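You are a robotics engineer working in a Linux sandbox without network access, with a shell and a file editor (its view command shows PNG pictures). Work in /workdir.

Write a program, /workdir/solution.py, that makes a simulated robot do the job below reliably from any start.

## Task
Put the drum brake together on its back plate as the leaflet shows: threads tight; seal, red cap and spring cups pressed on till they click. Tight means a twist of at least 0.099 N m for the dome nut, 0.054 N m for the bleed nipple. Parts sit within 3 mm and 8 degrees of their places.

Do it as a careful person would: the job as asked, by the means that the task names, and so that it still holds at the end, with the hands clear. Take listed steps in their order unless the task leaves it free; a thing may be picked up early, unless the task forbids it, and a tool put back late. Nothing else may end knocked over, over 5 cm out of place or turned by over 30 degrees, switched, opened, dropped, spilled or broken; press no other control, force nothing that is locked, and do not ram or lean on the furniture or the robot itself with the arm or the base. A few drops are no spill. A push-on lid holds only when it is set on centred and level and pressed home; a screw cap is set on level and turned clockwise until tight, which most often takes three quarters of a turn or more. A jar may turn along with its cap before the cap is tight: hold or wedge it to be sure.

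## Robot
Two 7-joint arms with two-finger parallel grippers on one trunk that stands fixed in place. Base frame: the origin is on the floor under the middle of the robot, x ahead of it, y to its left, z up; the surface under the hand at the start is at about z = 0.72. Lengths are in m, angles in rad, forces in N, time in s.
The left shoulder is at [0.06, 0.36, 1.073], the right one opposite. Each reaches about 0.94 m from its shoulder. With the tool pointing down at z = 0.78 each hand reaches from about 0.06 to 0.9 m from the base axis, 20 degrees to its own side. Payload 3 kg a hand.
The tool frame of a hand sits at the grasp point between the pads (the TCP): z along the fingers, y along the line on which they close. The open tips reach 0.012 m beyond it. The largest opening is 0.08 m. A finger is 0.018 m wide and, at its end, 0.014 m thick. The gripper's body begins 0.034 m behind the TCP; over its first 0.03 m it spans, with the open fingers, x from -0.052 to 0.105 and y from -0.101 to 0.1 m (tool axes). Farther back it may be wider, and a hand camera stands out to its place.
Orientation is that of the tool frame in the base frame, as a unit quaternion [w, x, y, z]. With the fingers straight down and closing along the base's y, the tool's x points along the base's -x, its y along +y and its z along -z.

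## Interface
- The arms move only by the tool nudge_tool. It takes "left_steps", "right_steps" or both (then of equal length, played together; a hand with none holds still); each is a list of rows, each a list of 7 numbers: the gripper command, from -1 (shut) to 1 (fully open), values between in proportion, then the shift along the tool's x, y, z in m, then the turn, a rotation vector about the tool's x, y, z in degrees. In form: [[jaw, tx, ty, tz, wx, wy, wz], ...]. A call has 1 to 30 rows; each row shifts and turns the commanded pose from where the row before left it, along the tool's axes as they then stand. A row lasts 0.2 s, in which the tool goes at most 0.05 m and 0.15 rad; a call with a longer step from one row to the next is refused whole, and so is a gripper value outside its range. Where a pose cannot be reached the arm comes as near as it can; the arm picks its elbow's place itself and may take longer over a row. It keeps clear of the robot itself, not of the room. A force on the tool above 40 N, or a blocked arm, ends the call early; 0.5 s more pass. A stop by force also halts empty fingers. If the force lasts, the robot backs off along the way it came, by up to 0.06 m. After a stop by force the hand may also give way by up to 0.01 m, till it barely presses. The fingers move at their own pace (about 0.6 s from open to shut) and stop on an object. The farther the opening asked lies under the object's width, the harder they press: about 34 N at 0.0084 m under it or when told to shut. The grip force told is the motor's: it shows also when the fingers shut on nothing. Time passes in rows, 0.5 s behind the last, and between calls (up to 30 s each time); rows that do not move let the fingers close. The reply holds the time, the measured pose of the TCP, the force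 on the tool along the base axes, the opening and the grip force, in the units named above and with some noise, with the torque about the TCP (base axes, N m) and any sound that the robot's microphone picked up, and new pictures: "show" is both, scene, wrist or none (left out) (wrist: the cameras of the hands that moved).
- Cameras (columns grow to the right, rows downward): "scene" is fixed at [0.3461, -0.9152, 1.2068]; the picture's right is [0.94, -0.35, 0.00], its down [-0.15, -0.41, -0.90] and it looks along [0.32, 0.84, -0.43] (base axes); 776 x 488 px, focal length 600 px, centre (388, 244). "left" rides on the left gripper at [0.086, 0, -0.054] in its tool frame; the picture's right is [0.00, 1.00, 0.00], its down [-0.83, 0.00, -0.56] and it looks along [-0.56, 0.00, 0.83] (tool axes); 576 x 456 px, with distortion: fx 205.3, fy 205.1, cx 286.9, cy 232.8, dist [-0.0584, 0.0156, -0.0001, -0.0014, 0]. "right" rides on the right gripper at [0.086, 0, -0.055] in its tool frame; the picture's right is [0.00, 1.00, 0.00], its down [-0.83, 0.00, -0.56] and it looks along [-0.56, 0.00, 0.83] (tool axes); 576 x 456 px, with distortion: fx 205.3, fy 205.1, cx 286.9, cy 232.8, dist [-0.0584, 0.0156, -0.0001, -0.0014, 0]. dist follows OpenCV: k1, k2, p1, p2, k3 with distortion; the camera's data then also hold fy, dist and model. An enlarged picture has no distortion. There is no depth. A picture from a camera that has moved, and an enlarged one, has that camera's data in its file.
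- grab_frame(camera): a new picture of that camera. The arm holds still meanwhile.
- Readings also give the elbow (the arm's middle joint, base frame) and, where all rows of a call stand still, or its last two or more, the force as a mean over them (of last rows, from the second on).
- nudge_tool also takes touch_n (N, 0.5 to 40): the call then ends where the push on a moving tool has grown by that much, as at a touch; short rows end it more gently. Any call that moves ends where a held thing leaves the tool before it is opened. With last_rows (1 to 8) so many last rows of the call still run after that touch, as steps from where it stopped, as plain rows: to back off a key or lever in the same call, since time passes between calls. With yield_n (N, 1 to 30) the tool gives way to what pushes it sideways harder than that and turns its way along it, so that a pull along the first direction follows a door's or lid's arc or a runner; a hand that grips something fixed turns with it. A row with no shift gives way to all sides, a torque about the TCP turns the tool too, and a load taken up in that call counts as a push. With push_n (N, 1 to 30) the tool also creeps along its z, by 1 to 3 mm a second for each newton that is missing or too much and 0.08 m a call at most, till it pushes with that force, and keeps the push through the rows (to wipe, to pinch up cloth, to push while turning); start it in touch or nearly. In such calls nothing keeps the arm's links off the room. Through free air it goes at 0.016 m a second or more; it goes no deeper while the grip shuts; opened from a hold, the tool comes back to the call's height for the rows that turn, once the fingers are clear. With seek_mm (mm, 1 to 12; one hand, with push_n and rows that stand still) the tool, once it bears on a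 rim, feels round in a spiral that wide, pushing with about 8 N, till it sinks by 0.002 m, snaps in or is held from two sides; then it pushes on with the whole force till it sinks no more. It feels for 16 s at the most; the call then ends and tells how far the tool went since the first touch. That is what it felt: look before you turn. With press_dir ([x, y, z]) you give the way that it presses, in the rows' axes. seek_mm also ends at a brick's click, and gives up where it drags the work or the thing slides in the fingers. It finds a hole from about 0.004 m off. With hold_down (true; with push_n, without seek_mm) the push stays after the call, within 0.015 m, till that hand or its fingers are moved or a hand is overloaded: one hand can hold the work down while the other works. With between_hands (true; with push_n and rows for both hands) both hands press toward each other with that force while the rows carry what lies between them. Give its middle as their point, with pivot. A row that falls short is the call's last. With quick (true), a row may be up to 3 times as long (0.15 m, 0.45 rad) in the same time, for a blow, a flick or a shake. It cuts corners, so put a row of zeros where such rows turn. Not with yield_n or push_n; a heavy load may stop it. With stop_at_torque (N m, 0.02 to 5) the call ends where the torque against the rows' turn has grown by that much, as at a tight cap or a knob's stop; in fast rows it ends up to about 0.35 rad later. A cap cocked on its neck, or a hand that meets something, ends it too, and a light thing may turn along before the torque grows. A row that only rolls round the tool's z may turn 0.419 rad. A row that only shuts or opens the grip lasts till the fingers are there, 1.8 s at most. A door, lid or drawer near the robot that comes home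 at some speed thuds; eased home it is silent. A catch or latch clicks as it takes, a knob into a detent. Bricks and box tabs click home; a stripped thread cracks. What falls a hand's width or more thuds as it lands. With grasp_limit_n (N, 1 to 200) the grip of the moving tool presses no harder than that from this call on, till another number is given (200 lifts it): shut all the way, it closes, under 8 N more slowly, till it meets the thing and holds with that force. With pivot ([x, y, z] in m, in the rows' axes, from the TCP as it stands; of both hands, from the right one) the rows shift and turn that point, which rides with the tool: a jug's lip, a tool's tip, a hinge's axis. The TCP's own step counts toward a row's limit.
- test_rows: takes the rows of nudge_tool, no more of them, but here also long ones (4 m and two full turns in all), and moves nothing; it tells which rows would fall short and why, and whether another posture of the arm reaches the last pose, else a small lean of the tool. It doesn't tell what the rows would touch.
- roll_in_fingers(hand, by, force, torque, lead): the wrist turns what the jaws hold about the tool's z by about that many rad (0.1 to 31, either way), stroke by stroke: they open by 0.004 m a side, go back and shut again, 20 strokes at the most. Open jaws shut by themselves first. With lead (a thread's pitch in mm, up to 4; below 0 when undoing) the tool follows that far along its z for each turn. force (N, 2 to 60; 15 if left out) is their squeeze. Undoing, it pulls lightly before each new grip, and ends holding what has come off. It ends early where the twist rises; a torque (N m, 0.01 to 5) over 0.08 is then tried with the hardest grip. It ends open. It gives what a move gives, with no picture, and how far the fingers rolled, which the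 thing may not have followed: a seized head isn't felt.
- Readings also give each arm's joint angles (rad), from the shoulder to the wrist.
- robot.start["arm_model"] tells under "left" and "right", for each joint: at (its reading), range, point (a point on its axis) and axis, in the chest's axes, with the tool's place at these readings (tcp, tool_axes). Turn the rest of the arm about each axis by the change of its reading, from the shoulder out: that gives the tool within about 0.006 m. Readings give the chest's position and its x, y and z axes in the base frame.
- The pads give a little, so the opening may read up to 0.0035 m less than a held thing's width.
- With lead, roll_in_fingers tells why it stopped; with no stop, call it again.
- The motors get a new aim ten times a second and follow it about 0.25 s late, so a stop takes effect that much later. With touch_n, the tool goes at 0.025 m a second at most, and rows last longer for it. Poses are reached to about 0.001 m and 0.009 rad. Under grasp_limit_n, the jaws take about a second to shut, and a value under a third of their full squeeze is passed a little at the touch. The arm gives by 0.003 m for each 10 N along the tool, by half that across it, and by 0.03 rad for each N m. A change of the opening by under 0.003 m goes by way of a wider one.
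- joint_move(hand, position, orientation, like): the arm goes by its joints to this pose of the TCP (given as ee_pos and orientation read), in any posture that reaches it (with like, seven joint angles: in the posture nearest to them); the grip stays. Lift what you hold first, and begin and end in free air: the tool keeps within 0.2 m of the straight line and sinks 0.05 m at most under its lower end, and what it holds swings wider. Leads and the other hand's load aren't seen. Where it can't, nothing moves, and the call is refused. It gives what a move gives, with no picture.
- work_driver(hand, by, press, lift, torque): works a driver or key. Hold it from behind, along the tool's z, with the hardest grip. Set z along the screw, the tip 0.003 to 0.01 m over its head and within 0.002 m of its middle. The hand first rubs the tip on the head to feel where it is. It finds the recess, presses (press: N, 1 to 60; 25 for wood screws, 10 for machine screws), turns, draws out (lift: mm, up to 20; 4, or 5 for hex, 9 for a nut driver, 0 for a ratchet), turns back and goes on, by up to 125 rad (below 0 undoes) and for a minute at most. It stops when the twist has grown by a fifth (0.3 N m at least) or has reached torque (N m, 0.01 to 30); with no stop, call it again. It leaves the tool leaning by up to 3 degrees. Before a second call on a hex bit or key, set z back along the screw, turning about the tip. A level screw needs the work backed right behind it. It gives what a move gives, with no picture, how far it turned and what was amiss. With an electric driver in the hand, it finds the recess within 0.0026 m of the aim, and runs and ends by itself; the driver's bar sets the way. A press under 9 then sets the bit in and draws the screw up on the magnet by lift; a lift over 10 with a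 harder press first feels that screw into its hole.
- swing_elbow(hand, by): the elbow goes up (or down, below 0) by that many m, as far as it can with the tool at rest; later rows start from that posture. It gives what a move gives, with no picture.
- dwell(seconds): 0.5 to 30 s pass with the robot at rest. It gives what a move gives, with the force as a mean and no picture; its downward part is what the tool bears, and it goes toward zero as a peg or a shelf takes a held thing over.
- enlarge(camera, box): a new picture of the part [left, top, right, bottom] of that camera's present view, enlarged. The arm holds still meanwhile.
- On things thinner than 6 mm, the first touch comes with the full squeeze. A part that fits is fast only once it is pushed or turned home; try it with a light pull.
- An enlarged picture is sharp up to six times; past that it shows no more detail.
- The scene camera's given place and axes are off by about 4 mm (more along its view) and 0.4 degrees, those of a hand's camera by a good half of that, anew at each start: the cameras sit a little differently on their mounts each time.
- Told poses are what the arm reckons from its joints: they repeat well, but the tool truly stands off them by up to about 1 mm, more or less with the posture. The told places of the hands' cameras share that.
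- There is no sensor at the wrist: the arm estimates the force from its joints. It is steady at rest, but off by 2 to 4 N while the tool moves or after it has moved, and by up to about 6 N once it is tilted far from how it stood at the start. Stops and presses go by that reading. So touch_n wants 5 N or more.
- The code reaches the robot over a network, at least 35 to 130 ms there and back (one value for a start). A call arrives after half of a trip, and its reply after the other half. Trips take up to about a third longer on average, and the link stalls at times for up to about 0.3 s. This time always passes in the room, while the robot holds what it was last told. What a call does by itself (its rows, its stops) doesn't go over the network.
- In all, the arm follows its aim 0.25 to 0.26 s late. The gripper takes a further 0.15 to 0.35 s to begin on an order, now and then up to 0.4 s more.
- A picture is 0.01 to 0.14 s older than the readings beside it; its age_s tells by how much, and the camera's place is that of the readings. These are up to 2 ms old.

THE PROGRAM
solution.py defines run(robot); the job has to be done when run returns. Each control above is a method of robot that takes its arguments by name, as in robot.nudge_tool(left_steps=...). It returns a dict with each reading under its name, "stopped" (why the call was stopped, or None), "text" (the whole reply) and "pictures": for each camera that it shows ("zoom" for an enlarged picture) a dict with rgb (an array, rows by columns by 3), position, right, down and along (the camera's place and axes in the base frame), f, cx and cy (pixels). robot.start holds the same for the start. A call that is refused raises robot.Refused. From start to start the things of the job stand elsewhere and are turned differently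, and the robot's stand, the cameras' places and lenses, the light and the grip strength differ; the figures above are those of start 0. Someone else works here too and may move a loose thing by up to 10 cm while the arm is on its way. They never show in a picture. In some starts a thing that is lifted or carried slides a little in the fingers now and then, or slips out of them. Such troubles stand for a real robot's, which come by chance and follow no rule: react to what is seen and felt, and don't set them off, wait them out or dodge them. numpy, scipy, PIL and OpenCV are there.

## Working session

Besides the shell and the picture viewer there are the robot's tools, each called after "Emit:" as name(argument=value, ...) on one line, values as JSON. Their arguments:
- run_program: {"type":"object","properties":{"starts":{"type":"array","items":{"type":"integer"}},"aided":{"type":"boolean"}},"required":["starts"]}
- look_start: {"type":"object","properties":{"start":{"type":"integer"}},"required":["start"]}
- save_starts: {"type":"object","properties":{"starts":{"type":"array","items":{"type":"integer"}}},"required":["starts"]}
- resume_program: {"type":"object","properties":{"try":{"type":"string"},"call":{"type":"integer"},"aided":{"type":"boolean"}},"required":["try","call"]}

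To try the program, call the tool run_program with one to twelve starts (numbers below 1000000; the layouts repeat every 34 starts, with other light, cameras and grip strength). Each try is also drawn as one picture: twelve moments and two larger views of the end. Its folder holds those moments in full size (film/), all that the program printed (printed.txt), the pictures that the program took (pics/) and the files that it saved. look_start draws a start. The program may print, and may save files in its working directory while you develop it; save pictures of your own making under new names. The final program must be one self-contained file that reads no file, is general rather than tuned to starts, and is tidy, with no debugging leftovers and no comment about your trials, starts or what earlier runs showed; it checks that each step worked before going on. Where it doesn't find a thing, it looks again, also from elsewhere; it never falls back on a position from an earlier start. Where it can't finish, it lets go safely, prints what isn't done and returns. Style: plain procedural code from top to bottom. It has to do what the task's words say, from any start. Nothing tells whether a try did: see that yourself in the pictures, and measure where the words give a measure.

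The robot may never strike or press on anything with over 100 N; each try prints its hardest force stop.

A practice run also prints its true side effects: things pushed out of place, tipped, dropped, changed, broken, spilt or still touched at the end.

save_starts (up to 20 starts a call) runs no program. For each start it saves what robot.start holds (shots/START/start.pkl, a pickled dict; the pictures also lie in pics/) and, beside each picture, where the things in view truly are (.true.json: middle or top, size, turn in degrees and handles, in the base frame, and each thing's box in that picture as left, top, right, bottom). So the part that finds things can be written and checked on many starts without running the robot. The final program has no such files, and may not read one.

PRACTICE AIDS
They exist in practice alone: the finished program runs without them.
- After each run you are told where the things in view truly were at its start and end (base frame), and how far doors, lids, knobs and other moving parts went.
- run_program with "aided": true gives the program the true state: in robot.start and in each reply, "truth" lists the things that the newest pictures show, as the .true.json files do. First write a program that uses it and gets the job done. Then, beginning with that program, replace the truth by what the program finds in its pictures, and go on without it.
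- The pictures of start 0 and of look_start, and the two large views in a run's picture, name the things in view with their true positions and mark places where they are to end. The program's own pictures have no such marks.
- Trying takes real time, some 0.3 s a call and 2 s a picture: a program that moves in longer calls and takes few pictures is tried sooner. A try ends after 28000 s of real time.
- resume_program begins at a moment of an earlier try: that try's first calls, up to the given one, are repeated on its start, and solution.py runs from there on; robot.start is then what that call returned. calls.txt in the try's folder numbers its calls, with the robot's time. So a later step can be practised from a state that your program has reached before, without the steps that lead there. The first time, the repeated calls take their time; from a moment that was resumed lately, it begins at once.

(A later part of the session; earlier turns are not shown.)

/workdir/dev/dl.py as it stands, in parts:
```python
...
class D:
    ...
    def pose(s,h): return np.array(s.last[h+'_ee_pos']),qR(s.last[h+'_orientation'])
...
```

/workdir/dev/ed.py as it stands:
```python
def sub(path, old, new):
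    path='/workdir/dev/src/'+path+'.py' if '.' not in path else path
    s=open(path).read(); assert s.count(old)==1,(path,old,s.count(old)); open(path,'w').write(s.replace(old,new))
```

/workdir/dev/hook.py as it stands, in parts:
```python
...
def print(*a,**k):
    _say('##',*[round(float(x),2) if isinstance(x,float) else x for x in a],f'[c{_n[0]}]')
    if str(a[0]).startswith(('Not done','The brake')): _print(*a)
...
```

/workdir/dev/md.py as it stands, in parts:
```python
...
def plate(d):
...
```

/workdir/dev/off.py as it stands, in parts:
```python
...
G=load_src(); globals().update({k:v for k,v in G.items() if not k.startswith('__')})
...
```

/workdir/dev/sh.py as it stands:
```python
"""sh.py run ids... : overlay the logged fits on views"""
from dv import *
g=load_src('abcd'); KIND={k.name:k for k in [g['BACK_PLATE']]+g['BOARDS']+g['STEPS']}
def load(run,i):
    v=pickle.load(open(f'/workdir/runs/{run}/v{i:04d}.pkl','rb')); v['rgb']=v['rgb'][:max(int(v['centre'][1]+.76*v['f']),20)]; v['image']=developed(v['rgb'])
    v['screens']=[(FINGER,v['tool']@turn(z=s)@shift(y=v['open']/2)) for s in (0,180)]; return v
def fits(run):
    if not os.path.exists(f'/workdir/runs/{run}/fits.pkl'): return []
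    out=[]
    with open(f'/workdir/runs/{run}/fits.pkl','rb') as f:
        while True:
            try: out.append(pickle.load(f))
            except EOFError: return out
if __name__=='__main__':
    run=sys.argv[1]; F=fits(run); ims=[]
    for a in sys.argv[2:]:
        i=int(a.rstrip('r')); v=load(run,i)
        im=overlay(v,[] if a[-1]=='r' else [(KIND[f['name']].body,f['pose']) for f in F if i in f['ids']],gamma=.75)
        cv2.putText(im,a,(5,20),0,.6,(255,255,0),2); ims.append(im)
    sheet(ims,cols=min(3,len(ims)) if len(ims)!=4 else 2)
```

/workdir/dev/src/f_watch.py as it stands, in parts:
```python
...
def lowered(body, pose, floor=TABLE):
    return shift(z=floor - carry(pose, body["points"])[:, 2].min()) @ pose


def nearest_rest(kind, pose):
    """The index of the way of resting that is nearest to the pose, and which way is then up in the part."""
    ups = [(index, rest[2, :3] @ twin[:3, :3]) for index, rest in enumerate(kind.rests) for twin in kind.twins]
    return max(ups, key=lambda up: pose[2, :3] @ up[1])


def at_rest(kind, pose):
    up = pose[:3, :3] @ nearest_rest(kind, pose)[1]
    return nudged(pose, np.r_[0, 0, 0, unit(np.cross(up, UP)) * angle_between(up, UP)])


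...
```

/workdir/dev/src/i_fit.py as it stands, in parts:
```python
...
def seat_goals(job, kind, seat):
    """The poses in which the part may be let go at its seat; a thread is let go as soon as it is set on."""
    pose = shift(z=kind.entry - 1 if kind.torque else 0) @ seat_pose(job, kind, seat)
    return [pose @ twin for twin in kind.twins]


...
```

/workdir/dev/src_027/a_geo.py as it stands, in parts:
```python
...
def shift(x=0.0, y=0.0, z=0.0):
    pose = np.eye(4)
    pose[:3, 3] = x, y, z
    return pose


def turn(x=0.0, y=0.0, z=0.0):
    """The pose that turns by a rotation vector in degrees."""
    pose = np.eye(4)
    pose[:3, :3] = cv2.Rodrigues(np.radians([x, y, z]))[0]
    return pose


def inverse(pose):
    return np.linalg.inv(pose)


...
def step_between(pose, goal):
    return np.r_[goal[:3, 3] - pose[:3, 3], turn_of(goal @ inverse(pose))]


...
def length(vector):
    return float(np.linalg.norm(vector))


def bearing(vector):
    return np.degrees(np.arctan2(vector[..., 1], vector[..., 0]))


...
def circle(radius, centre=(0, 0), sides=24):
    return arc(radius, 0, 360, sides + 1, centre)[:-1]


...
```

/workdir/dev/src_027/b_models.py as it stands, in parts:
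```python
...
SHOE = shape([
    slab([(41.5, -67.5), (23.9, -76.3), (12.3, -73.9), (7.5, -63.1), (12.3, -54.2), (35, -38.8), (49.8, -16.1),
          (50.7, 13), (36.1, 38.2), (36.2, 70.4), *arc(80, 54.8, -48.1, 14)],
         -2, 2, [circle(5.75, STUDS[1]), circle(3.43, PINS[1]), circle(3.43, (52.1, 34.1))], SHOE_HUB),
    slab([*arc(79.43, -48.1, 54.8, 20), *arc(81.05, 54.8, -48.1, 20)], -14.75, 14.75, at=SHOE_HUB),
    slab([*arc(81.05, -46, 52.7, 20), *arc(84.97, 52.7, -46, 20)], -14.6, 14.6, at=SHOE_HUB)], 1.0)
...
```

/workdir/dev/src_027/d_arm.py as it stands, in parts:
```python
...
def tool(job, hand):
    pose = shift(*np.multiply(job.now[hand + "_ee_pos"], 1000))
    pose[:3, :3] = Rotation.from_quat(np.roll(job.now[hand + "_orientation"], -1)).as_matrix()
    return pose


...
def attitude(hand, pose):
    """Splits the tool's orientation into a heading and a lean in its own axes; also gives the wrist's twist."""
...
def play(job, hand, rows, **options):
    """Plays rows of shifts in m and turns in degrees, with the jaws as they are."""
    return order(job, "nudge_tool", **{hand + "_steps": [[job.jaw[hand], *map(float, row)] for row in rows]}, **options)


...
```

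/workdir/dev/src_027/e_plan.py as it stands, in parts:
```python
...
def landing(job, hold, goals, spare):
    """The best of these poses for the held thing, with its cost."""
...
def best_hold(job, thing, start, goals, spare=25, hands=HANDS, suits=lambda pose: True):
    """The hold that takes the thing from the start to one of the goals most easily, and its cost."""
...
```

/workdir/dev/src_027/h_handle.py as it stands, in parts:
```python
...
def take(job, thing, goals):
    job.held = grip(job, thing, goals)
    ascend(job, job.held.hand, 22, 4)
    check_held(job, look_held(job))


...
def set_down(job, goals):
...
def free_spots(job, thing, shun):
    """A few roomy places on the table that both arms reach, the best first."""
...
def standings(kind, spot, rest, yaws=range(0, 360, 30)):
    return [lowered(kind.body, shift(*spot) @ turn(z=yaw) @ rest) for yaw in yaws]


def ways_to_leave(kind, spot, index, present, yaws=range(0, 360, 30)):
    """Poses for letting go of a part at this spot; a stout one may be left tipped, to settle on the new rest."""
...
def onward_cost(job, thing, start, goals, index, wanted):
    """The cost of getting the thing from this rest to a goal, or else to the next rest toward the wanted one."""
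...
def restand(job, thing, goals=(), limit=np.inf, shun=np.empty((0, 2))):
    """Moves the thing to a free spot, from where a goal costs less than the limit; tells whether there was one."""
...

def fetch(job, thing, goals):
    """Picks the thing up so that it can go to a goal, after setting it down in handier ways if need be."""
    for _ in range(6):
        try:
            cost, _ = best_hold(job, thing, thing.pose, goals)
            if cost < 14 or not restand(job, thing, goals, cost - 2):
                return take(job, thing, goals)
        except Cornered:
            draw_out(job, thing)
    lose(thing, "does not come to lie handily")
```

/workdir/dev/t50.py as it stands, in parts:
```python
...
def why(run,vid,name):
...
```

```bash
cd /workdir/dev; cat t50.py; cat dry.py; cat build.py; cat hook.py; cat off.py
```

```text
from off import *
def why(run,vid,name):
    job=job_at(load(run,vid)); k=KIND[name]
    f=[f for f in fits(run) if f['by']=='find' and f['name']==name and f['call']<=vid][-1]
    th=min([t for t in job.things if t.kind is k and t.seat is None],key=lambda t:length((t.pose-f['pose'])[:3,3])); th.pose=f['pose']; th.missing=False
    print(run,name,'plate frame',(inverse(job.plate.pose)@th.pose)[:3].round(2))
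    pts,own=obstacles(job,th.pose[:3,3],th),carry(th.pose,th.body['cloud']); out=[]
    for hand in HANDS:
        for tw in k.twins:
            for g in k.grasps:
                p=th.pose@tw@g.pose; s=strain(hand,p,8)
                if s<np.inf: out.append((round(room(p,pts,g.width,g.width+4.5),1),round(float(s),1),hand,g.width,attitude(hand,p)[1].round()))
    print(len(out),sorted(out,key=lambda o:-o[0])[:3])
    return job,th
if __name__=='__main__':
    why('027_start106',211,'wheel cylinder'); why('027_start110',252,'wheel cylinder'); why('027_start106',1249,'anchor link'); why('027_start110',924,'dome nut')
"""dry run of /workdir/solution.py with a kinematic stub and stubbed vision: catches python errors only"""
import sys,os,pickle,numpy as np,shutil,time
start=sys.argv[1]; SRC=sys.argv[2] if len(sys.argv)>2 else '022_start35'
d=f'/tmp/dry_start{start}'; shutil.rmtree(d,ignore_errors=True); os.makedirs(d); os.chdir(d)
src=open('/workdir/solution.py').read(); k=src.find('# ======== dev hook'); k=len(src) if k<0 else k
G={'__name__':'sol'}; exec(compile(src[:k],'solution.py','exec'),G); globals().update({a:b for a,b in G.items() if a[:2]!='__'})
import glob
st=pickle.load(open(sorted(glob.glob(f'/workdir/runs/{SRC}/st*.pkl'))[2],'rb'))
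V=pickle.load(open(sorted(glob.glob(f'/workdir/runs/{SRC}/v*.pkl'))[10],'rb'))
rng=np.random.default_rng(int(start))
def frames():
    f=sys._getframe()
    while f: yield f; f=f.f_back
class Robot:
    class Refused(Exception): pass
    def __init__(s):
        s.P=dict(left=shift(657,16,1057)@DOWN,right=shift(403,-353,1072)@DOWN); s.w=dict(left=80,right=80); s.obj=dict(left=0,right=0); s.t=0; s.turned=0
        s.start=s.reply(); s.start['pictures']={h:dict(rgb=np.zeros((456,576,3),np.uint8),f=205,cx=288,cy=230) for h in HANDS}
    def reply(s,text='',stopped=None):
        s.t+=1; r=dict(text=text,stopped=stopped,time=s.t)
        for h in HANDS:
            r.update({h+'_ee_pos':s.P[h][:3,3]/1000,h+'_orientation':np.roll(Rotation.from_matrix(s.P[h][:3,:3]).as_quat(),1),h+'_grip_width':s.w[h]/1000,h+'_force':[0,0,0],h+'_moment':[0,0,0],h+'_joint angles':[0]*7,h+'_gripper_force':0})
        return r
    def nudge_tool(s,**k):
        h='left' if 'left_steps' in k else 'right'; rows=k[h+'_steps']; assert 1<=len(rows)<=30; text=''
        F={f.f_code.co_name:f for f in frames()}
        for r in rows:
            assert all(type(x) in(float,int) for x in r),r
            assert length(r[1:4])<=0.0501 and length(r[4:])<=(8.59 if r[4] or r[5] else 24),r
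            s.P[h]=s.P[h]@shift(*np.multiply(r[1:4],1000))@turn(*r[4:]); ask=(r[0]+1)*40
            if ask<s.w[h]-1 and not s.obj[h]:
                for f in frames():
                    L=f.f_locals
                    if f.f_code.co_name=='grip' and 'goal' in L: s.obj[h]=L['hold'].width-.5
                    if f.f_code.co_name=='screw_in' and 'sunk' in L: s.obj[h]=L['grasp'].width-.5
            if ask>s.obj[h]+1: s.obj[h]=0
            s.w[h]=max(ask,s.obj[h])
        if 'touch_n' in k and 'set_on' in F: s.P[h]=shift(z=3)@s.P[h]
        if 'push_n' in k: text='heard: snap'
        if 'stroke' in F:
            s.turned+=1
            if s.turned%5==0: s.w[h]+=1
        return s.reply(text)
    def swing_elbow(s,**k): return s.reply()
    def joint_move(s,**k): return s.reply()
    def enlarge(s,**k): return dict(s.reply(),pictures=dict(zoom=dict(rgb=V['rgb'],f=V['f'],cx=288,cy=228)))
used=set()
def best_fit(job,thing,starts,rise,views):
    if rng.random()<(.15 if thing.pose is None else .7): return np.float64(0.1),starts[0]
    if thing.pose is None:
        i=next(i for i,t in enumerate(st['things']) if t[0]==thing.kind.name and i not in used); used.add(i); return np.float64(.7),st['things'][i][1]
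    if thing is job.plate: return np.float64(.7),thing.pose
    if thing.body is SHOE: return np.float64(.7),lowered(thing.body,shift(*free_spots(job,thing,np.empty((0,2)))[0])@turn(x=180*(thing.pose[2,2]<0)))
    return np.float64(.7),lowered(thing.body,shift(*free_spots(job,thing,np.empty((0,2)))[0])@turn(z=rng.random()*360)@thing.kind.rests[rng.integers(len(thing.kind.rests))])
def shortlist(job,kind,charts,askew):
    return [[SimpleNamespace(pose=shift(500+30*i,rng.normal()*100,735),floor=720.,ray=np.array([0,0,-1.]),view=charts[0].view)] for i in range(8)]
def refit(job,thing,views,give,families,*a,**k):
    if rng.random()<.01: return thing.pose,np.float64(.1)
    return thing.pose,np.float64(.7)
G.update(best_fit=best_fit,shortlist=shortlist,refit=refit,calibrate=lambda job,hand:True)
exec(compile(src[k:],'hook','exec'),G)
t=time.time(); G['run'](Robot()); print(f'{time.time()-t:.0f}s')
if os.path.exists('log.txt'): os.system("grep '^##' log.txt | cut -c4-70 | tr '\\n' ' ' | cut -c1-1500; rm v*.pkl")
import sys,glob
s='\n\n\n'.join(open(f).read().strip('\n') for f in sorted(glob.glob('/workdir/dev/src/*.py')))+'\n'
for x in sys.argv[1:]: s+=open(f'/workdir/dev/{x}.py').read()
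open('/workdir/solution.py','w').write(s); compile(s,'solution','exec'); print(len(s.split('\n')),'lines')

# ======== dev hook
import pickle as _pk, time as _tm, sys as _sys, re as _re
np.set_printoptions(precision=2,suppress=True,linewidth=200)
_log=open('log.txt','w'); _n=[0]; _seen=[]; _J=[None]
def _say(*a):
    _print(*a,file=_log,flush=True)
_print=print
def print(*a,**k):
    _say('##',*[round(float(x),2) if isinstance(x,float) else x for x in a],f'[c{_n[0]}]')
    if str(a[0]).startswith(('Not done','The brake')): _print(*a)
def _state(job):
    return [(t.kind.name,t.pose,t.seat is not None,t.missing) for t in job.things]
_order=order
def order(job,control,**k):
    _J[0]=job; t=_tm.time(); err=None
    try: r=_order(job,control,**k)
    except Setback as e:
        if 'refused' in str(e):
            _say('REFUSED',control,repr(e)[:300]); raise
        err=e; r=job.now
    _n[0]+=1
    h=k.get('hand') or k.get('camera') or ('left' if 'left_steps' in k else 'right' if 'right_steps' in k else job.busy)
    if control not in('enlarge','grab_frame') and h in HANDS:
        o={a:(b if not a.endswith('steps') else len(b)) for a,b in k.items() if a not in('press_dir','hand')}
        extra=[l for l in r['text'].split('\n') if not _re.match(r'(left|right)(_| joints allow)|time:|chest',l)]
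        _say(f'c{_n[0]} t{r.get("time",0):.0f} {control[:5]}',' '.join(f'{a}={b:.3g}' if isinstance(b,float) else f'{a}={b}' for a,b in o.items()),tool(job,h)[:3,3],'F',np.array(job.now[h+'_force']).round(1),f'w{opening(job,h):.1f}',f'M{job.now[h+"_moment"][2]:.3f}' if 'stop_at_torque' in k or len(k.get(h+'_steps',[]))<3 else '',' | '.join(extra)[:330])
    if err: raise err
    return r
_look=look
def look(job,hand,point,size):
    v=_look(job,hand,point,size); v['id']=_n[0]; _seen.append(_n[0])
    _pk.dump(dict({k:x for k,x in v.items() if k not in('image','screens')},tool=tool(job,hand),open=opening(job,hand),hand=hand,state=_state(job),white=dict(job.white),truth=job.now.get('truth'),
                  things=[(t.kind.name,t.pose,t.seat is not None) for t in job.things if not t.missing]),open(f'v{_n[0]:04d}.pkl','wb'))
    return v
def _dump(**d):
    with open('fits.pkl','ab') as f: _pk.dump(d,f)
_refit=refit
def refit(job,thing,views,give,families,*a,**k):
    t=_tm.process_time(); pose,met=_refit(job,thing,views,give,families,*a,**k)
    _say(f'   fit {thing.kind.name} v{[v["id"] for v in views]} {_sys._getframe(1).f_code.co_name} met {met:.2f} step',step_between(thing.pose,pose),'at',pose[:3,3],f'{_tm.process_time()-t:.1f}s')
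    _dump(name=thing.kind.name,ids=[v['id'] for v in views],before=thing.pose,pose=pose,met=met,by=_sys._getframe(1).f_code.co_name)
    return pose,met
_best_fit=best_fit
def best_fit(job,thing,starts,ray,views):
    t=_tm.process_time(); sure,pose=_best_fit(job,thing,starts,ray,views); rise=45*ray/ray[2]
    _say(f'   exam {thing.kind.name} v{[v["id"] for v in views]} sure {sure:.2f} at',pose[:3,3].round(1),'up',pose[2,:3],f'{_tm.process_time()-t:.1f}s')
    _dump(name=thing.kind.name,ids=[v['id'] for v in views],before=starts[0],starts=starts,rise=rise,pose=pose,met=sure,sure=sure,by='examine')
    return sure,pose
_persist=persist
def persist(job,step,tries):
    _pk.dump(dict(things=[(t.kind.name,t.pose,t.seat,t.missing) for t in job.things],camera=job.camera,white=job.white,jaw=job.jaw,busy=job.busy),open(f'st{_n[0]:04d}.pkl','wb'))
    return _persist(job,step,tries)
_find=find
def find(job,thing,charts):
    if not _find(job,thing,charts):
        print('NOT FOUND',thing.kind.name); return False
    _say('#> found',thing.kind.name,thing.pose[:3,3].round(1),'up',thing.pose[2,:3],f'[c{_n[0]}]')
    _dump(name=thing.kind.name,ids=[],pose=thing.pose,met=0,by='find',call=_n[0]); return True
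_calibrate=calibrate
def calibrate(job,hand):
    ok=_calibrate(job,hand); _say('calib',hand,ok,step_between(CAMERA,job.camera[hand])); return ok
_install=install
def install(job,thing,seat):
    print('==',thing.kind.name,thing.pose[:3,3].round()); return _install(job,thing,seat)
_restand=restand
def restand(job,thing,*a,**k):
    print('restand?',thing.kind.name); t=_tm.process_time(); r=_restand(job,thing,*a,**k); print('restood',r,f'{_tm.process_time()-t:.0f}s'); return r
_grip=grip
def grip(job,thing,goals,**k):
    h=_grip(job,thing,goals,**k); _say('   gripped',thing.kind.name,h.hand,'width',h.width,'att',*[np.round(x) for x in attitude(h.hand,h.pose)],'place',h.place[:3,3]); return h
_draw_out=draw_out
def draw_out(job,thing):
    print('draw_out',thing.kind.name); return _draw_out(job,thing)
_run=run
def run(robot):
    try: _run(robot)
    except Exception:
        import traceback; _say('## CRASH',traceback.format_exc()); _print(traceback.format_exc()[-600:])
    _say('## end',f'cpu {_tm.process_time():.0f}s',f'sim {_J[0].now["time"]:.0f}s')

import os as _os
_S=int(_os.getcwd().split('start')[-1]) if 'start' in _os.getcwd() else 0
_CH=100<=_S<1000; _rng=np.random.default_rng(_S); _dropped=set()
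_travel=travel
def travel(job,hand,goal):
    h=job.held
    if _CH and h and h.hand==hand and id(h.thing) not in _dropped and length((goal@h.place)[:2,3]-job.plate.pose[:2,3])<100:
        _dropped.add(id(h.thing))
        if _rng.random()<0.65:
            path=overhead_path(job,hand,goal)
            d=[length((p@h.place)[:2,3]-job.plate.pose[:2,3]) for p in path]; top=max(p[2,3] for p in path)
            ks=[k for k in range(len(path)) if d[k]<150 and length(path[k][:2,3]-goal[:2,3])>12] or [len(path)//2]
            k=int(_rng.choice(ks)); k0=max(k-4,0)
            if k0: follow(job,hand,path[:k0])
            part=path[k0:k+3]; steps=[inverse(a)@b for a,b in zip([tool(job,hand),*part],part)]
            wide=float(np.clip((h.width+7)/40-1,-1,1)); job.held=None
            rows=[[job.jaw[hand] if k0+i<k-1 else wide,*map(float,np.r_[s[:3,3]/1000,turn_of(s)])] for i,s in enumerate(steps)]
            job.jaw[hand]=wide
            order(job,'nudge_tool',**{hand+'_steps':rows}); h.thing.pose=tool(job,hand)@h.place
            print('CHAOS drop',h.thing.kind.name,carry(inverse(job.plate.pose),h.thing.pose[:3,3]).round())
            lose(h.thing,'was dropped')
    return _travel(job,hand,goal)
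if _CH:
    _sightings=sightings
    def sightings(job,thing,charts):
        for i,x in enumerate(_sightings(job,thing,charts)):
            yield x
            if i>=12: return
    _find2=find
    def find(job,thing,charts):
        if _find2(job,thing,charts): return True
        thing.unfound=getattr(thing,'unfound',0)+1
        if thing.unfound>1 and (not charts or _n[0]>200):
            job.things[:]=[t for t in job.things if t is not thing]; job.gone=True
        return False
    _persist2=persist
    def persist(job,step,tries):
        if not isinstance(step,partial): return _persist2(job,step,tries)
        job.gone=False
        def guarded(job):
            if not job.gone: step(job)
        if not _persist2(job,guarded,5):
            print('GAVE UP',step.keywords['kind'].name)
            try: free_hand(job)
            except Setback: pass
            job.things[:]=[t for t in job.things if not t.missing]
        return True
"""offline harness for new-style runs"""
import pickle,sys,glob,os,time
import numpy as np, cv2
from dv import load_src,overlay,sheet
from tr import truth
G=load_src(); globals().update({k:v for k,v in G.items() if not k.startswith('__')})
np.set_printoptions(precision=2,suppress=True,linewidth=170)
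KIND={k.name:k for k in [BACK_PLATE]+BOARDS+STEPS}; NM={'back plate':'brake back plate'}
def load(run,i):
    v=pickle.load(open(f'/workdir/runs/{run}/v{i:04d}.pkl','rb')); v['image']=developed(v['rgb']); v['id']=i
    v['screens']=[(FINGER,v['tool']@turn(z=s)@shift(y=v['open']/2)) for s in (0,180)]; return v
def fits(run):
    out=[]
    if os.path.exists(f'/workdir/runs/{run}/fits.pkl'):
        with open(f'/workdir/runs/{run}/fits.pkl','rb') as f:
            while True:
                try: out.append(pickle.load(f))
                except EOFError: break
    return out
def ids(run): return sorted(int(f[-8:-4]) for f in glob.glob(f'/workdir/runs/{run}/v*.pkl'))
def job_at(v):
    things=[SimpleNamespace(kind=KIND[n],body=KIND[n].body,pose=p,seat=None,missing=m) for n,p,s,m in v['state']]
    for t,(n,p,s,m) in zip(things,v['state']):
        if s: t.seat=inverse(things[0].pose)@p
    return SimpleNamespace(things=things,plate=things[0],held=None,white=v['white'],failures=[],busy=v['hand'])
def err(run,name,pose):
    T=truth(int(run.split('start')[1])%34); P=KIND[name].body['points']; mid=carry(pose,(P.min(0)+P.max(0))/2)
    es=[mid-np.array(t['centre'])*1e3 for t in T if t['name']==NM.get(name,name)]
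    return min(es,key=length) if es else np.full(3,np.nan)
def mapped(job,v,s,r): return SimpleNamespace(middle=np.array(s),reach=r,view=v)
def tiles(run,job):
    I=ids(run); k=next(j for j,i in enumerate(I) if load(run,i)['pose'][2,3]>1150); vs=[load(run,i) for i in I[k:k+18]]; k=0
    return [mapped(job,v,s,380) for v,s in zip(vs[k:k+3],OVERVIEWS)],[mapped(job,v,s,230) for v,s in zip(vs[k+3:k+18],TILES)]
def job_st(run,call):
    S=pickle.load(open(f'/workdir/runs/{run}/st{call:04d}.pkl','rb'))
    things=[SimpleNamespace(kind=KIND[n],body=KIND[n].body,pose=p,seat=s,missing=m) for n,p,s,m in S['things']]
    return SimpleNamespace(things=things,plate=things[0],held=None,white=S['white'],failures=[],busy=S['busy'])
def plan_png(job,marks=(),out='/workdir/dev/m.png'):
    im=np.full((700,1200,3),255,np.uint8); P=lambda p:(int(600-p[1]),int(1000-p[0]))
    for t in job.things:
        if t.missing: continue
        for p in carry(t.pose,t.body['points']): cv2.circle(im,P(p),1,(0,0,0) if t.kind.seats else (160,160,160),-1)
    for m in marks: cv2.circle(im,P(m),6,(255,0,0),2)
    sheet([im],out,1)
```

```bash
cd /workdir/dev; cat ed.py; python3 - <<'E'
from ed import sub
sub('d_arm','''def press(job, hand, force, **options):
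    """Pushes straight down with this force, then eases off."""
    down = -tool(job, hand)[2, :3]
    play(job, hand, np.zeros((8, 6)), push_n=force, press_dir=down.tolist(), **options)
    play(job, hand, [np.r_[down * -0.0002 * force, 0, 0, 0]])
''','''def pushing(job, hand, force):
    """The options of a move that pushes straight down with this force all along."""
    return dict(push_n=force, press_dir=(-tool(job, hand)[2, :3]).tolist())


def press(job, hand, force, **options):
    """Pushes straight down with this force, then eases off."""
    play(job, hand, np.zeros((8, 6)), **pushing(job, hand, force), **options)
    play(job, hand, [np.r_[tool(job, hand)[2, :3] * 0.0002 * force, 0, 0, 0]])
''')
sub('h_handle','''    way = max(circle(24), key''','''    way = max(circle(30), key''')
sub('h_handle','''tool(job, job.busy), 1.5)
''','''tool(job, job.busy), 1.5, **pushing(job, job.busy, 4))
''')
sub('b_models','''rests=[turn(x=roll) for roll in (0, 83)], dark=True''','''rests=[turn(x=roll) for roll in (0, 83, 180)], dark=True''')
E
cat > t55.py <<'E'
from t50 import *
import time
for run,vid in (('027_start106',211),('027_start110',252)):
    job,th=why(run,vid,'wheel cylinder')
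    k=th.kind; print('rest',nearest_rest(k,th.pose)[0],th.pose[2])
    goals=seat_goals(job,k,k.seats[0])
    print('direct',best_hold(job,th,th.pose,goals)[0])
    G['take']=lambda job,thing,places: print('take',best_hold(job,thing,thing.pose,places)[0])
    def sd(job,places):
        c,h=best_hold(job,th,th.pose,places); _,g=landing(job,h,places,8); th.pose=lowered(th.body,at_rest(k,g)); print('set',attitude(h.hand,h.pose)[1].round(),attitude(h.hand,g@inverse(h.place))[1].round(),h.width,g[2].round(2),th.pose[2].round(2))
    G['set_down']=sd
    for i in range(3):
        t=time.time(); c=best_hold(job,th,th.pose,goals)[0]; print('cost',c)
        if c<14: break
        print(restand(job,th,goals,c-2),time.time()-t)
E
python3 t55.py
```

```text
def sub(path, old, new):
    path='/workdir/dev/src/'+path+'.py' if '.' not in path else path
    s=open(path).read(); assert s.count(old)==1,(path,old,s.count(old)); open(path,'w').write(s.replace(old,new))
027_start106 wheel cylinder plate frame [[ -0.89  -0.46  -0.   -54.09]
 [ -0.46   0.89  -0.   111.69]
 [  0.01  -0.    -1.    20.7 ]]
140 [(np.float64(6.0), 3.9, 'left', 68, array([ 0.,  0., -0.])), (np.float64(6.0), 3.9, 'left', 68, array([ 0.,  0., -0.])), (np.float64(6.0), 4.9, 'left', 68, array([ 0., 10., -0.]))]
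rest 2 [  0.     0.    -1.   742.04]
direct inf
cost inf
False 1.4076974391937256
cost inf
False 1.2259306907653809
cost inf
False 0.724452018737793
027_start110 wheel cylinder plate frame [[  1.    -0.01  -0.01  56.29]
 [ -0.01  -0.43  -0.9  107.83]
 [  0.01   0.9   -0.43  16.78]]
35 [(np.float64(2.0), 6.3, 'left', 68, array([ 0., 45., -0.])), (np.float64(1.2), 4.1, 'left', 68, array([ 0., 35., -0.])), (np.float64(0.5), 2.6, 'left', 68, array([ 0., 25., -0.]))]
rest 1 [  0.01   0.9   -0.43 736.26]
direct inf
cost inf
False 0.3408026695251465
cost inf
False 0.3454418182373047
cost inf
False 0.3480253219604492
```

```bash
cd /workdir/dev; cat > t56.py <<'E'
from t50 import *
for run,vid in (('027_start106',211),('027_start110',252)):
    job,th=why(run,vid,'wheel cylinder')
    k=th.kind; present=nearest_rest(k,th.pose)[0]
    goals=seat_goals(job,k,k.seats[0])
    print('plate',job.plate.pose[:3,3],bearing(job.plate.pose[:3,0]),'thing',th.pose[:3,3],bearing(th.pose[:3,0]))
    for spot in free_spots(job,th,np.empty((0,2))):
        for index in range(present+1):
            places=ways_to_leave(k,spot,index,present)
            c,h=best_hold(job,th,th.pose,places)
            print(spot,index,round(c,1),h and (h.hand,h.width,attitude(h.hand,h.pose)[1].round()),[round(onward_cost(job,th,s,goals,index,0)) if onward_cost(job,th,s,goals,index,0)<np.inf else '-' for s in standings(k,spot,k.rests[index])])
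E
python3 t56.py
```

```text
027_start106 wheel cylinder plate frame [[ -0.89  -0.46  -0.   -54.09]
 [ -0.46   0.89  -0.   111.69]
 [  0.01  -0.    -1.    20.7 ]]
140 [(np.float64(6.0), 3.9, 'left', 68, array([ 0.,  0., -0.])), (np.float64(6.0), 3.9, 'left', 68, array([ 0.,  0., -0.])), (np.float64(6.0), 4.9, 'left', 68, array([ 0., 10., -0.]))]
plate [499.31 -62.06 720.87] -174.32655179392555 thing [ 564.15 -167.78  742.04] 32.768096924104604
[ 390. -240.] 0 inf None [1, 1, 1, 1, 1, 1, 1, 1, 1, 1, 1, 1]
[ 390. -240.] 1 inf None [16, 15, 14, 18, 23, 54, 21, 19, 12, 13, 15, 16]
[ 390. -240.] 2 3.3 ('left', 68, array([-0., -0.,  0.])) ['-', '-', '-', '-', '-', '-', '-', '-', '-', '-', '-', '-']
[390. 225.] 0 inf None [1, 1, 1, 1, 1, 1, 1, 1, 1, 1, 1, 1]
[390. 225.] 1 inf None [16, 16, 16, 18, 18, 20, 23, 51, 12, 12, 13, 14]
[390. 225.] 2 3.3 ('left', 68, array([-0., -0.,  0.])) ['-', '-', '-', '-', '-', '-', '-', '-', '-', '-', '-', '-']
[390. 135.] 0 inf None [1, 1, 1, 1, 1, 1, 1, 1, 1, 1, 1, 1]
[390. 135.] 1 inf None [16, 19, 16, 17, 18, 19, 13, 11, 12, 12, 13, 16]
[390. 135.] 2 3.3 ('left', 68, array([-0., -0.,  0.])) ['-', '-', '-', '-', '-', '-', '-', '-', '-', '-', '-', '-']
027_start110 wheel cylinder plate frame [[  1.    -0.01  -0.01  56.29]
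 [ -0.01  -0.43  -0.9  107.83]
 [  0.01   0.9   -0.43  16.78]]
35 [(np.float64(2.0), 6.3, 'left', 68, array([ 0., 45., -0.])), (np.float64(1.2), 4.1, 'left', 68, array([ 0., 35., -0.])), (np.float64(0.5), 2.6, 'left', 68, array([ 0., 25., -0.]))]
plate [616.46  42.19 719.43] -179.4225636647572 thing [561.28 -66.2  736.26] -179.93865114493042
[405. -15.] 0 inf None [2, 1, 1, 1, 1, 1, 2, 1, 1, 1, 1, 1]
[405. -15.] 1 inf None [51, 16, 14, 13, 12, 12, 11, 12, 12, 12, 13, 16]
[ 390. -150.] 0 inf None [1, 1, 1, 1, 1, 1, 1, 1, 1, 1, 1, 1]
[ 390. -150.] 1 inf None [51, 14, 13, 12, 12, 11, 12, 12, 12, 13, 14, 17]
[405.  75.] 0 inf None [1, 1, 1, 1, 1, 1, 1, 1, 1, 1, 1, 1]
[405.  75.] 1 inf None [51, 16, 14, 13, 12, 52, 11, 11, 12, 12, 13, 15]
```

```bash
cd /workdir/dev; python3 - <<'E'
from ed import sub
s=open('src/h_handle.py').read()
a=s.index('def restand('); b=s.index('def fetch(')
s=s[:a]+'''def handier_places(job, thing, goals, limit, spots):
    """Sets of poses for the thing at these spots, the best first; as a last resort, any from which it settles anew."""
    kind = thing.kind
    present = nearest_rest(kind, thing.pose)[0]
    wanted = nearest_rest(kind, goals[0])[0] if goals else present if kind.body is SHOE else 0
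    for index, spot in product(range(wanted, present + 1) or range(wanted, present - 1, -1), spots):
        places = ways_to_leave(kind, spot, index, present)
        if goals and best_hold(job, thing, thing.pose, places)[1]:
            costs = np.array([onward_cost(job, thing, start, goals, index, wanted)
                              for start in standings(kind, spot, kind.rests[index])])
            places = ways_to_leave(kind, spot, index, present, 30 * np.flatnonzero(costs < min(limit, costs.min() + 4)))
        yield places
    as_it_lies = shift(*-thing.pose[:3, 3]) @ thing.pose
    for tilt, spot in product((45, 0) if limit == np.inf else (), spots):
        yield [pose for side in (-1, 1) for pose in standings(kind, spot, as_it_lies @ turn(x=side * tilt))]


def restand(job, thing, goals=(), limit=np.inf, shun=np.empty((0, 2))):
    """Moves the thing to a free spot, from where a goal costs less than the limit; tells whether there was one."""
    for places in handier_places(job, thing, goals, limit, free_spots(job, thing, shun)):
        if places and best_hold(job, thing, thing.pose, places)[1]:
            take(job, thing, places)
            set_down(job, places)
            return True
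    return False


'''+s[b:]
open('src/h_handle.py','w').write(s)
E
python3 t55.py
```

```text
027_start106 wheel cylinder plate frame [[ -0.89  -0.46  -0.   -54.09]
 [ -0.46   0.89  -0.   111.69]
 [  0.01  -0.    -1.    20.7 ]]
140 [(np.float64(6.0), 3.9, 'left', 68, array([ 0.,  0., -0.])), (np.float64(6.0), 3.9, 'left', 68, array([ 0.,  0., -0.])), (np.float64(6.0), 4.9, 'left', 68, array([ 0., 10., -0.]))]
rest 2 [  0.     0.    -1.   742.04]
direct inf
cost inf
take 7.973933526748622
set [ 0. 30. -0.] [  0. -15.   0.] 68 [  0.    -0.7   -0.71 740.68] [ -0.   0.  -1. 742.]
True 1.8839643001556396
cost inf
take 7.519274931734646
set [ -0. -30.   0.] [-0. 15.  0.] 68 [ -0.     0.71  -0.71 740.65] [  0.  -0.  -1. 742.]
True 1.4974946975708008
cost inf
take 7.519274931734509
set [  0. -30.   0.] [ 0. 15. -0.] 68 [  0.     0.71  -0.71 740.65] [  0.  -0.  -1. 742.]
True 1.4676201343536377
027_start110 wheel cylinder plate frame [[  1.    -0.01  -0.01  56.29]
 [ -0.01  -0.43  -0.9  107.83]
 [  0.01   0.9   -0.43  16.78]]
35 [(np.float64(2.0), 6.3, 'left', 68, array([ 0., 45., -0.])), (np.float64(1.2), 4.1, 'left', 68, array([ 0., 35., -0.])), (np.float64(0.5), 2.6, 'left', 68, array([ 0., 25., -0.]))]
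rest 1 [  0.01   0.9   -0.43 736.26]
direct inf
cost inf
take 11.839495771628512
set [ 0. 45. -0.] [ 0. -0.  0.] 68 [  0.01   0.34  -0.94 743.14] [ -0.  -0.  -1. 742.]
True 1.193267822265625
cost inf
take 7.5009233061273735
set [ 0.  0. -0.] [-0. 45.  0.] 68 [ -0.     0.71  -0.71 740.65] [  0.  -0.  -1. 742.]
True 1.4745230674743652
cost inf
take 7.5009232224235625
set [ 0. -0.  0.] [-0. 45.  0.] 68 [  0.     0.71  -0.71 740.65] [  0.  -0.  -1. 742.]
True 1.2906534671783447
```

```bash
cd /workdir/dev; python3 - <<'E'
from ed import sub
sub('h_handle','''    for tilt, spot in product((45, 0) if limit == np.inf else (), spots):
        yield [pose for side in (-1, 1) for pose in standings(kind, spot, as_it_lies @ turn(x=side * tilt))]
''','''    tilts = (0,) if length(step_between(thing.pose, at_rest(kind, thing.pose))[3:]) > 10 else (-45, 45)
    for spot in spots if limit == np.inf else ():
        yield [pose for tilt in tilts for pose in standings(kind, spot, as_it_lies @ turn(x=tilt))]
''')
E
python3 t55.py | tail -12; cd /workdir/runs; grep -n "v2220" -B12 -A12 027_start106/log.txt | cut -c1-200 | head -60
```

```text
True 1.4305088520050049
027_start110 wheel cylinder plate frame [[  1.    -0.01  -0.01  56.29]
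 [ -0.01  -0.43  -0.9  107.83]
 [  0.01   0.9   -0.43  16.78]]
35 [(np.float64(2.0), 6.3, 'left', 68, array([ 0., 45., -0.])), (np.float64(1.2), 4.1, 'left', 68, array([ 0., 35., -0.])), (np.float64(0.5), 2.6, 'left', 68, array([ 0., 25., -0.]))]
rest 1 [  0.01   0.9   -0.43 736.26]
direct inf
cost inf
take 14.653420638582272
set [ 0. 35. -0.] [ 0. 35. -0.] 68 [  0.01   0.9   -0.43 736.26] [ -0.     0.99   0.12 732.44]
True 1.0587096214294434
cost 11.38507369348249
```

```bash
cd /workdir/runs; grep -n "2220" -B8 -A10 027_start106/log.txt | cut -c1-200 | head -60; cat ../dev/s2.py; cat ../dev/src/c_see.py
```

```text
1039-   fit dust cap v[928] sight_held met 0.76 step [ 0.01  0.17 -0.09  0.05  0.82  0.55] at [ 405.75 -224.6   742.49] 0.1s
1040-c929 t2211 nudge right_steps=2 [ 404.9 -217.3  747.6] F [1.2 2.6 2.6] w11.7 M-0.030 
1041-c930 t2212 nudge right_steps=2 [ 405.  -217.3  747.3] F [ 2.9  1.8 11. ] w11.7 M-0.170 
1042-c931 t2213 nudge right_steps=2 [ 405.4 -217.8  746.6] F [ 1.3  0.  18.5] w11.7 M-0.160 
1043-c932 t2214 nudge right_steps=2 [ 405.3 -219.1  744.9] F [ 3.  -3.4 21.8] w12.0 M-0.030 
1044-c933 t2216 nudge right_steps=2 [ 405.1 -218.5  744.2] F [ 3.3 -5.5 23. ] w12.0 M-0.030 
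1045-c934 t2217 nudge right_steps=11 touch_n=5 [ 404.2 -217.7  739.8] F [1.5 2.8 0.2] w11.4  stopped in row 6 (right hand): the force on the tool changed by as much as was asked; the commanded pose no
1046-c935 t2219 nudge right_steps=1 grasp_limit_n=200 [ 404.8 -216.9  739.6] F [1.7 1.2 0.9] w18.5 M-0.030 
1047:c936 t2220 nudge right_steps=4 [ 404.5 -207.6  752. ] F [1.3 2.1 0.8] w18.5  
1048-c937 t2221 nudge right_steps=3 [ 404.  -207.1  768.3] F [ 1.9  1.6 -0.3] w18.5  
1049-   fit dust cap v[938] sight met 0.35 step [-1.04  3.13  0.25  0.06 -0.43  2.82] at [ 403.15 -221.96  727.25] 0.1s
1050-## Setback: the dust cap is not where it should be. [c938]
1051-c939 t2223 nudge right_steps=1 grasp_limit_n=200 [ 404.  -207.1  768.1] F [ 1.2  1.6 -0.4] w24.4 M0.010 
1052-c940 t2225 nudge right_steps=7 [ 403.7 -207.3  807.7] F [ 2.3  2.  -0.7] w24.4  
1053-c941 t2226 nudge right_steps=1 grasp_limit_n=200 [ 403.7 -207.2  807.7] F [ 2.1  1.7 -0.3] w79.8 M0.000 
1054-c942 t2232 nudge right_steps=27 [ 403.9 -224.5  832.3] F [0.4 3.4 1.2] w79.8  
1055-c943 t2233 swing by=0.3 [ 404.  -224.4  832.3] F [0.6 3.1 1.5] w79.8 M-0.010 right hand out of reach, approached as far as the arm can: row 1
1056-c945 t2237 nudge right_steps=16 [ 404.6 -225.5  831. ] F [1.2 0.5 1.3] w79.8  
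1057-c946 t2238 swing by=0.3 [ 404.6 -225.5  831.1] F [2.1 1.3 1.1] w79.8 M0.060 right hand out of reach, approached as far as the arm can: row 1
--
2258-c2214 t5707 nudge right_steps=16 [ 579.8 -150.4  831.7] F [ 0.3 -0.8 -0.1] w79.7  hardest press of base, trunk or arm so far: 46 N | stops so far: 2
2259-   exam dome nut v[2213, 2215] sure 0.73 at [ 582.1 -151.5  729. ] up [ 0. -0.  1.] 4.0s
2260-#> found dome nut [ 582.1 -151.5  728.5] up [-0.  0.  1.] [c2215]
2261-## == dome nut [ 582. -151.  729.] [c2215]
2262-c2216 t5713 nudge left_steps=1 grasp_limit_n=200 [379.8 500.  999.9] F [ 0.  -1.4 -1.3] w26.0 M0.090 hardest press of base, trunk or arm so far: 46 N | stops so far: 2
2263-c2217 t5717 nudge right_steps=17 [ 380.4 -500.5  999.4] F [2.5 0.2 0.1] w79.7  hardest press of base, trunk or arm so far: 46 N | stops so far: 2
2264-c2218 t5719 swing by=0.3 [ 380.8 -500.   999.4] F [ 1.7 -1.3  3.2] w79.7 M0.120 right hand out of reach, approached as far as the arm can: row 1 | hardest press of base, trunk or arm so far: 46 N
2265-c2219 t5725 nudge left_steps=28 [ 582.  -151.7  756.4] F [ 0.4 -0.2 -1.1] w26.0  hardest press of base, trunk or arm so far: 46 N | stops so far: 2
2266:   fit dome nut v[2220] sight met 0.00 step [-3.47  2.84 -0.18  0.01  0.   -2.16] at [ 578.59 -148.65  728.32] 0.2s
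2267:## Setback: the dome nut is not where it should be. [c2220]
2268-c2221 t5726 nudge left_steps=1 grasp_limit_n=200 [ 581.8 -151.5  756. ] F [ 0.7  0.  -1. ] w32.0 M0.000 hardest press of base, trunk or arm so far: 46 N | stops so far: 2
2269-c2222 t5728 nudge left_steps=7 [ 582.5 -151.6  795.5] F [ 0.   0.4 -0.6] w32.0  hardest press of base, trunk or arm so far: 46 N | stops so far: 2
2270-c2223 t5729 nudge right_steps=1 grasp_limit_n=200 [ 380.7 -500.4  999.5] F [3.  0.3 2.7] w79.7 M0.040 hardest press of base, trunk or arm so far: 46 N | stops so far: 2
2271-c2224 t5735 nudge left_steps=26 [ 377.5  499.2 1001.4] F [ 0.5 -0.1 -1.4] w32.0  hardest press of base, trunk or arm so far: 46 N | stops so far: 2
2272-c2225 t5739 nudge right_steps=17 [ 582.5 -151.4  832.1] F [ 1.2 -0.2  2. ] w79.7  hardest press of base, trunk or arm so far: 46 N | stops so far: 2
2273-c2226 t5740 swing by=0.3 [ 582.6 -151.8  832.2] F [ 1.9 -1.6  1.5] w79.7 M0.040 right hand out of reach, approached as far as the arm can: row 1 | hardest press of base, trunk or arm so far: 46 N
2274-c2228 t5744 nudge right_steps=16 [ 582.3 -151.2  830.8] F [ 1.4 -1.1  1.1] w79.7  hardest press of base, trunk or arm so far: 46 N | stops so far: 2
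2275-c2229 t5746 swing by=0.3 [ 582.2 -151.1  830.9] F [ 1.8 -0.7  0.8] w79.7 M0.200 right hand out of reach, approached as far as the arm can: row 1 | hardest press of base, trunk or arm so far: 46 N
2276-   exam dome nut v[2227, 2230] sure 0.70 at [ 582.  -151.5  729.2] up [0. 0. 1.] 1.1s
2277-#> found dome nut [ 582.  -151.5  728.5] up [-0. -0.  1.] [c2230]
"""s2.py run:id[r] ... : overlay logged fits, several runs"""
from sh import *
ims=[]
for a in sys.argv[1:]:
    run,ids=a.split(':'); F=fits(run)
    for x in ids.split(','):
        i=int(x.rstrip('r')); v=load(run,i)
        im=overlay(v,[] if x[-1]=='r' else [(KIND[f['name']].body,f['pose']) for f in F if i in f['ids']],gamma=.75)
        cv2.putText(im,run[-2:]+':'+x,(5,20),0,.6,(255,255,0),2); ims.append(im)
sheet(ims,cols=min(3,len(ims)) if len(ims)!=4 else 2,scale=1 if len(ims)<=6 else .8)
# ---------------------------------------------------------------- fitting shapes to pictures

SIGHT = np.cumsum(np.minimum(0.3 * 1.15 ** np.arange(56), 2.0))
FAINT = 0.3


def project(view, points):
    """Pixels and depths of points in the base frame."""
    local = (points - view["pose"][:3, 3]) @ view["pose"][:3, :3]
    depth = np.maximum(local[..., 2], 1.0)
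    return local[..., :2] / depth[..., None] * view["f"] + view["centre"], depth


def in_picture(view, pixels, border=3):
    rows, columns = view["image"].shape[:2]
    return np.all((pixels > border) & (pixels < (columns - border - 1, rows - border - 1)), -1)


def hidden(body, pose, points, eye):
    """Which points the body hides from the eye."""
    points, eye = carry(inverse(pose), points), carry(inverse(pose), eye)
    rays = unit(eye - points)
    ahead = -np.sum(points * rays, 1)
    half_chord = np.sqrt(np.maximum(body["radius"] ** 2 - np.sum(points ** 2, 1) + ahead ** 2, 0))
    near = np.flatnonzero((half_chord > 0) & (ahead + half_chord > 0))
    reach = np.maximum(ahead - half_chord, 0)[near, None] + SIGHT[SIGHT < 2 * body["radius"]]
    probes = points[near, None] + rays[near, None] * reach[..., None]
    covered = np.zeros(len(points), bool)
    covered[near] = inside(body, probes.reshape(-1, 3)).reshape(reach.shape).any(1)
    return covered


def edges_in_view(body, pose, view, screens=(), most=500):
    """Indices of the body's edge points that the picture shows, and which of them lie on a contour."""
    eye = view["pose"][:3, 3]
    rays = carry(inverse(pose), eye) - body["points"]
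    one, other = np.sum(rays * body["one"], 1) > 0, np.sum(rays * body["other"], 1) > 0
    seen = np.flatnonzero((one != other) | (body["sharp"] & one))
    seen = seen[in_picture(view, project(view, carry(pose, body["points"][seen]))[0])]
    seen = seen[np.linspace(0, len(seen) - 1, min(len(seen), most)).astype(int)]
    for screen, place in [(body, pose), *screens]:
        seen = seen[~hidden(screen, place, carry(pose, body["lifted"][seen]), eye)]
    return seen, (one != other)[seen]


def edge_pixels(body, pose, view, seen):
    """Where edge points fall in the picture, the normals there, and how a step of the pose moves them."""
    points = carry(pose, body["points"][seen])
    pixels, depth = project(view, points)
    along = unit(project(view, points + 0.1 * body["along"][seen] @ pose[:3, :3].T)[0] - pixels)
    normals = np.c_[-along[:, 1], along[:, 0]]
    slant = np.sum(normals * (pixels - view["centre"]), 1)
    by_shift = np.c_[normals * view["f"], -slant] / depth[:, None] @ view["pose"][:3, :3].T
    return pixels, normals, np.c_[by_shift, np.radians(np.cross(points - pose[:3, 3], by_shift))]


def edge_peaks(view, pixels, normals, span):
    """Offsets and strengths of the picture's edges along each normal."""
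    offsets = np.arange(-span - 2, span + 3, dtype=float)
    lines = pixels[:, None] + normals[:, None] * offsets[:, None]
    colour = 0
    for aside in -2, 0, 2:
        where = (lines + aside * normals[:, None, ::-1] * (1, -1)).astype(np.float32)
        colour = colour + cv2.remap(view["image"], where, None, cv2.INTER_LINEAR, borderMode=cv2.BORDER_REPLICATE)
    slope = np.linalg.norm(colour[:, 2:] - colour[:, :-2], axis=2) / 6
    before, here, after = slope[:, :-2], slope[:, 1:-1], slope[:, 2:]
    fine = np.clip(0.5 * (after - before) / np.maximum(2 * here - before - after, 1e-6), -0.5, 0.5)
    strength = here ** 2 / (here ** 2 + FAINT ** 2) * ((here >= before) & (here > after))
    return offsets[2:-2] + fine, strength


def fit(body, pose, views, give, search=2.0, screens=(), belief=None):
    """Moves the pose till the body's edges lie on those of the pictures.

    `give` is how far the pose may stray from `belief` (a shift and a turn in base axes, or their
    covariance), `search` how far from its edges to look. Returns the pose and the share of edges met.
    """
    belief = pose if belief is None else belief
    stiffness = np.linalg.inv(np.diag(np.square(give)) if np.ndim(give) == 1 else give)
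    met = 0.0
    for widths in ([search, search * 0.7, search * 0.5, search * 0.35], [search * 0.3, search * 0.2, 0.15], [0.1] * 3):
        rows = []
        for view in views:
            seen, contour = edges_in_view(body, pose, view, [*screens, *view["screens"]])
            if len(seen) > 5:
                pixels, normals, effect = edge_pixels(body, pose, view, seen)
                scale = view["f"] / project(view, pose[:3, 3])[1]
                offsets, strength = edge_peaks(view, pixels, normals, int(min(2.5 * widths[0] * scale + 3, 50)))
                rows.append((effect, offsets, strength, np.where(contour, 1.0, 0.5), scale))
        if not rows:
            return pose, 0.0
        step, pull = np.zeros(6), step_between(pose, belief)
        for width in np.repeat(widths, 2):
            matrix, vector, shares = stiffness.copy(), stiffness @ pull, []
            for effect, offsets, strength, worth, scale in rows:
                blur = max(width * scale, 0.8)
                votes = strength * np.exp(-0.5 * ((offsets - (effect @ step)[:, None]) / blur) ** 2)
                total = votes.sum(1) + 1e-9
                weight = worth * total / (total + 0.15) / (0.7 * blur) ** 2 * min(1, 60 / len(worth))
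                matrix += effect.T @ (effect * weight[:, None])
                vector += effect.T @ (weight * np.sum(votes * offsets, 1) / total)
                shares.append((votes.max(1) @ worth, worth.sum()))
            step = np.linalg.solve(matrix, vector)
            met = np.divide(*np.sum(shares, 0))
        pose = nudged(pose, step)
    return pose, met


def developed(rgb):
    """The picture as smooth floats, with the shadows opened up."""
    return cv2.GaussianBlur(np.sqrt(rgb.astype(np.float32) + 6), (0, 0), 0.7)


def edge_field(image, blur, faint=FAINT):
    """Edges as vectors of twice their angle, so that both signs of contrast count alike."""
    across, down = (cv2.Sobel(image, cv2.CV_32F, *way, scale=1 / 8) for way in ((1, 0), (0, 1)))
    xx, yy, xy = (np.einsum("ijk,ijk->ij", a, b) for a, b in ((across, across), (down, down), (across, down)))
    return cv2.GaussianBlur(np.dstack([xx - yy, 2 * xy]) / (xx + yy + faint ** 2)[..., None], (0, 0), blur)


def doubled(normals):
    return np.stack([normals[..., 0] ** 2 - normals[..., 1] ** 2, 2 * normals[..., 0] * normals[..., 1]], -1)


def agreement(body, poses, views, blur, screens=()):
    """How well the edges agree with the pictures, for each of many poses that look alike."""
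    middle = poses[len(poses) // 2]
    scores = np.zeros(len(poses))
    for view in views:
        seen, _ = edges_in_view(body, middle, view, [*screens, *view["screens"]], 120)
        width = max(round(blur * view["f"] / project(view, middle[:3, 3])[1]), 1)
        if ("field", width) not in view:
            view["field", width] = edge_field(view["image"], width)
        field = view["field", width]
        points = body["points"][seen] @ poses[:, :3, :3].transpose(0, 2, 1) + poses[:, None, :3, 3]
        pixels = project(view, points)[0]
        along = unit(project(view, points + body["along"][seen] @ poses[:, :3, :3].transpose(0, 2, 1))[0] - pixels)
        column, row = np.clip(np.round(pixels), 0, np.array(field.shape[1::-1]) - 1).astype(int).transpose(2, 0, 1)
        matches = -np.sum(field[row, column] * doubled(along), 2) * in_picture(view, pixels)
        scores += matches.sum(1) / (len(seen) + 10)
    return scores


def likeliest(body, poses, views, blur, count, screens=()):
    poses = np.array(poses)
    return list(poses[np.argsort(-agreement(body, poses, views, blur, screens))[:count]])
```

```bash
cd /workdir/dev; python3 s2.py 027_start106:2220,2227r
```

```text
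(no output)
```

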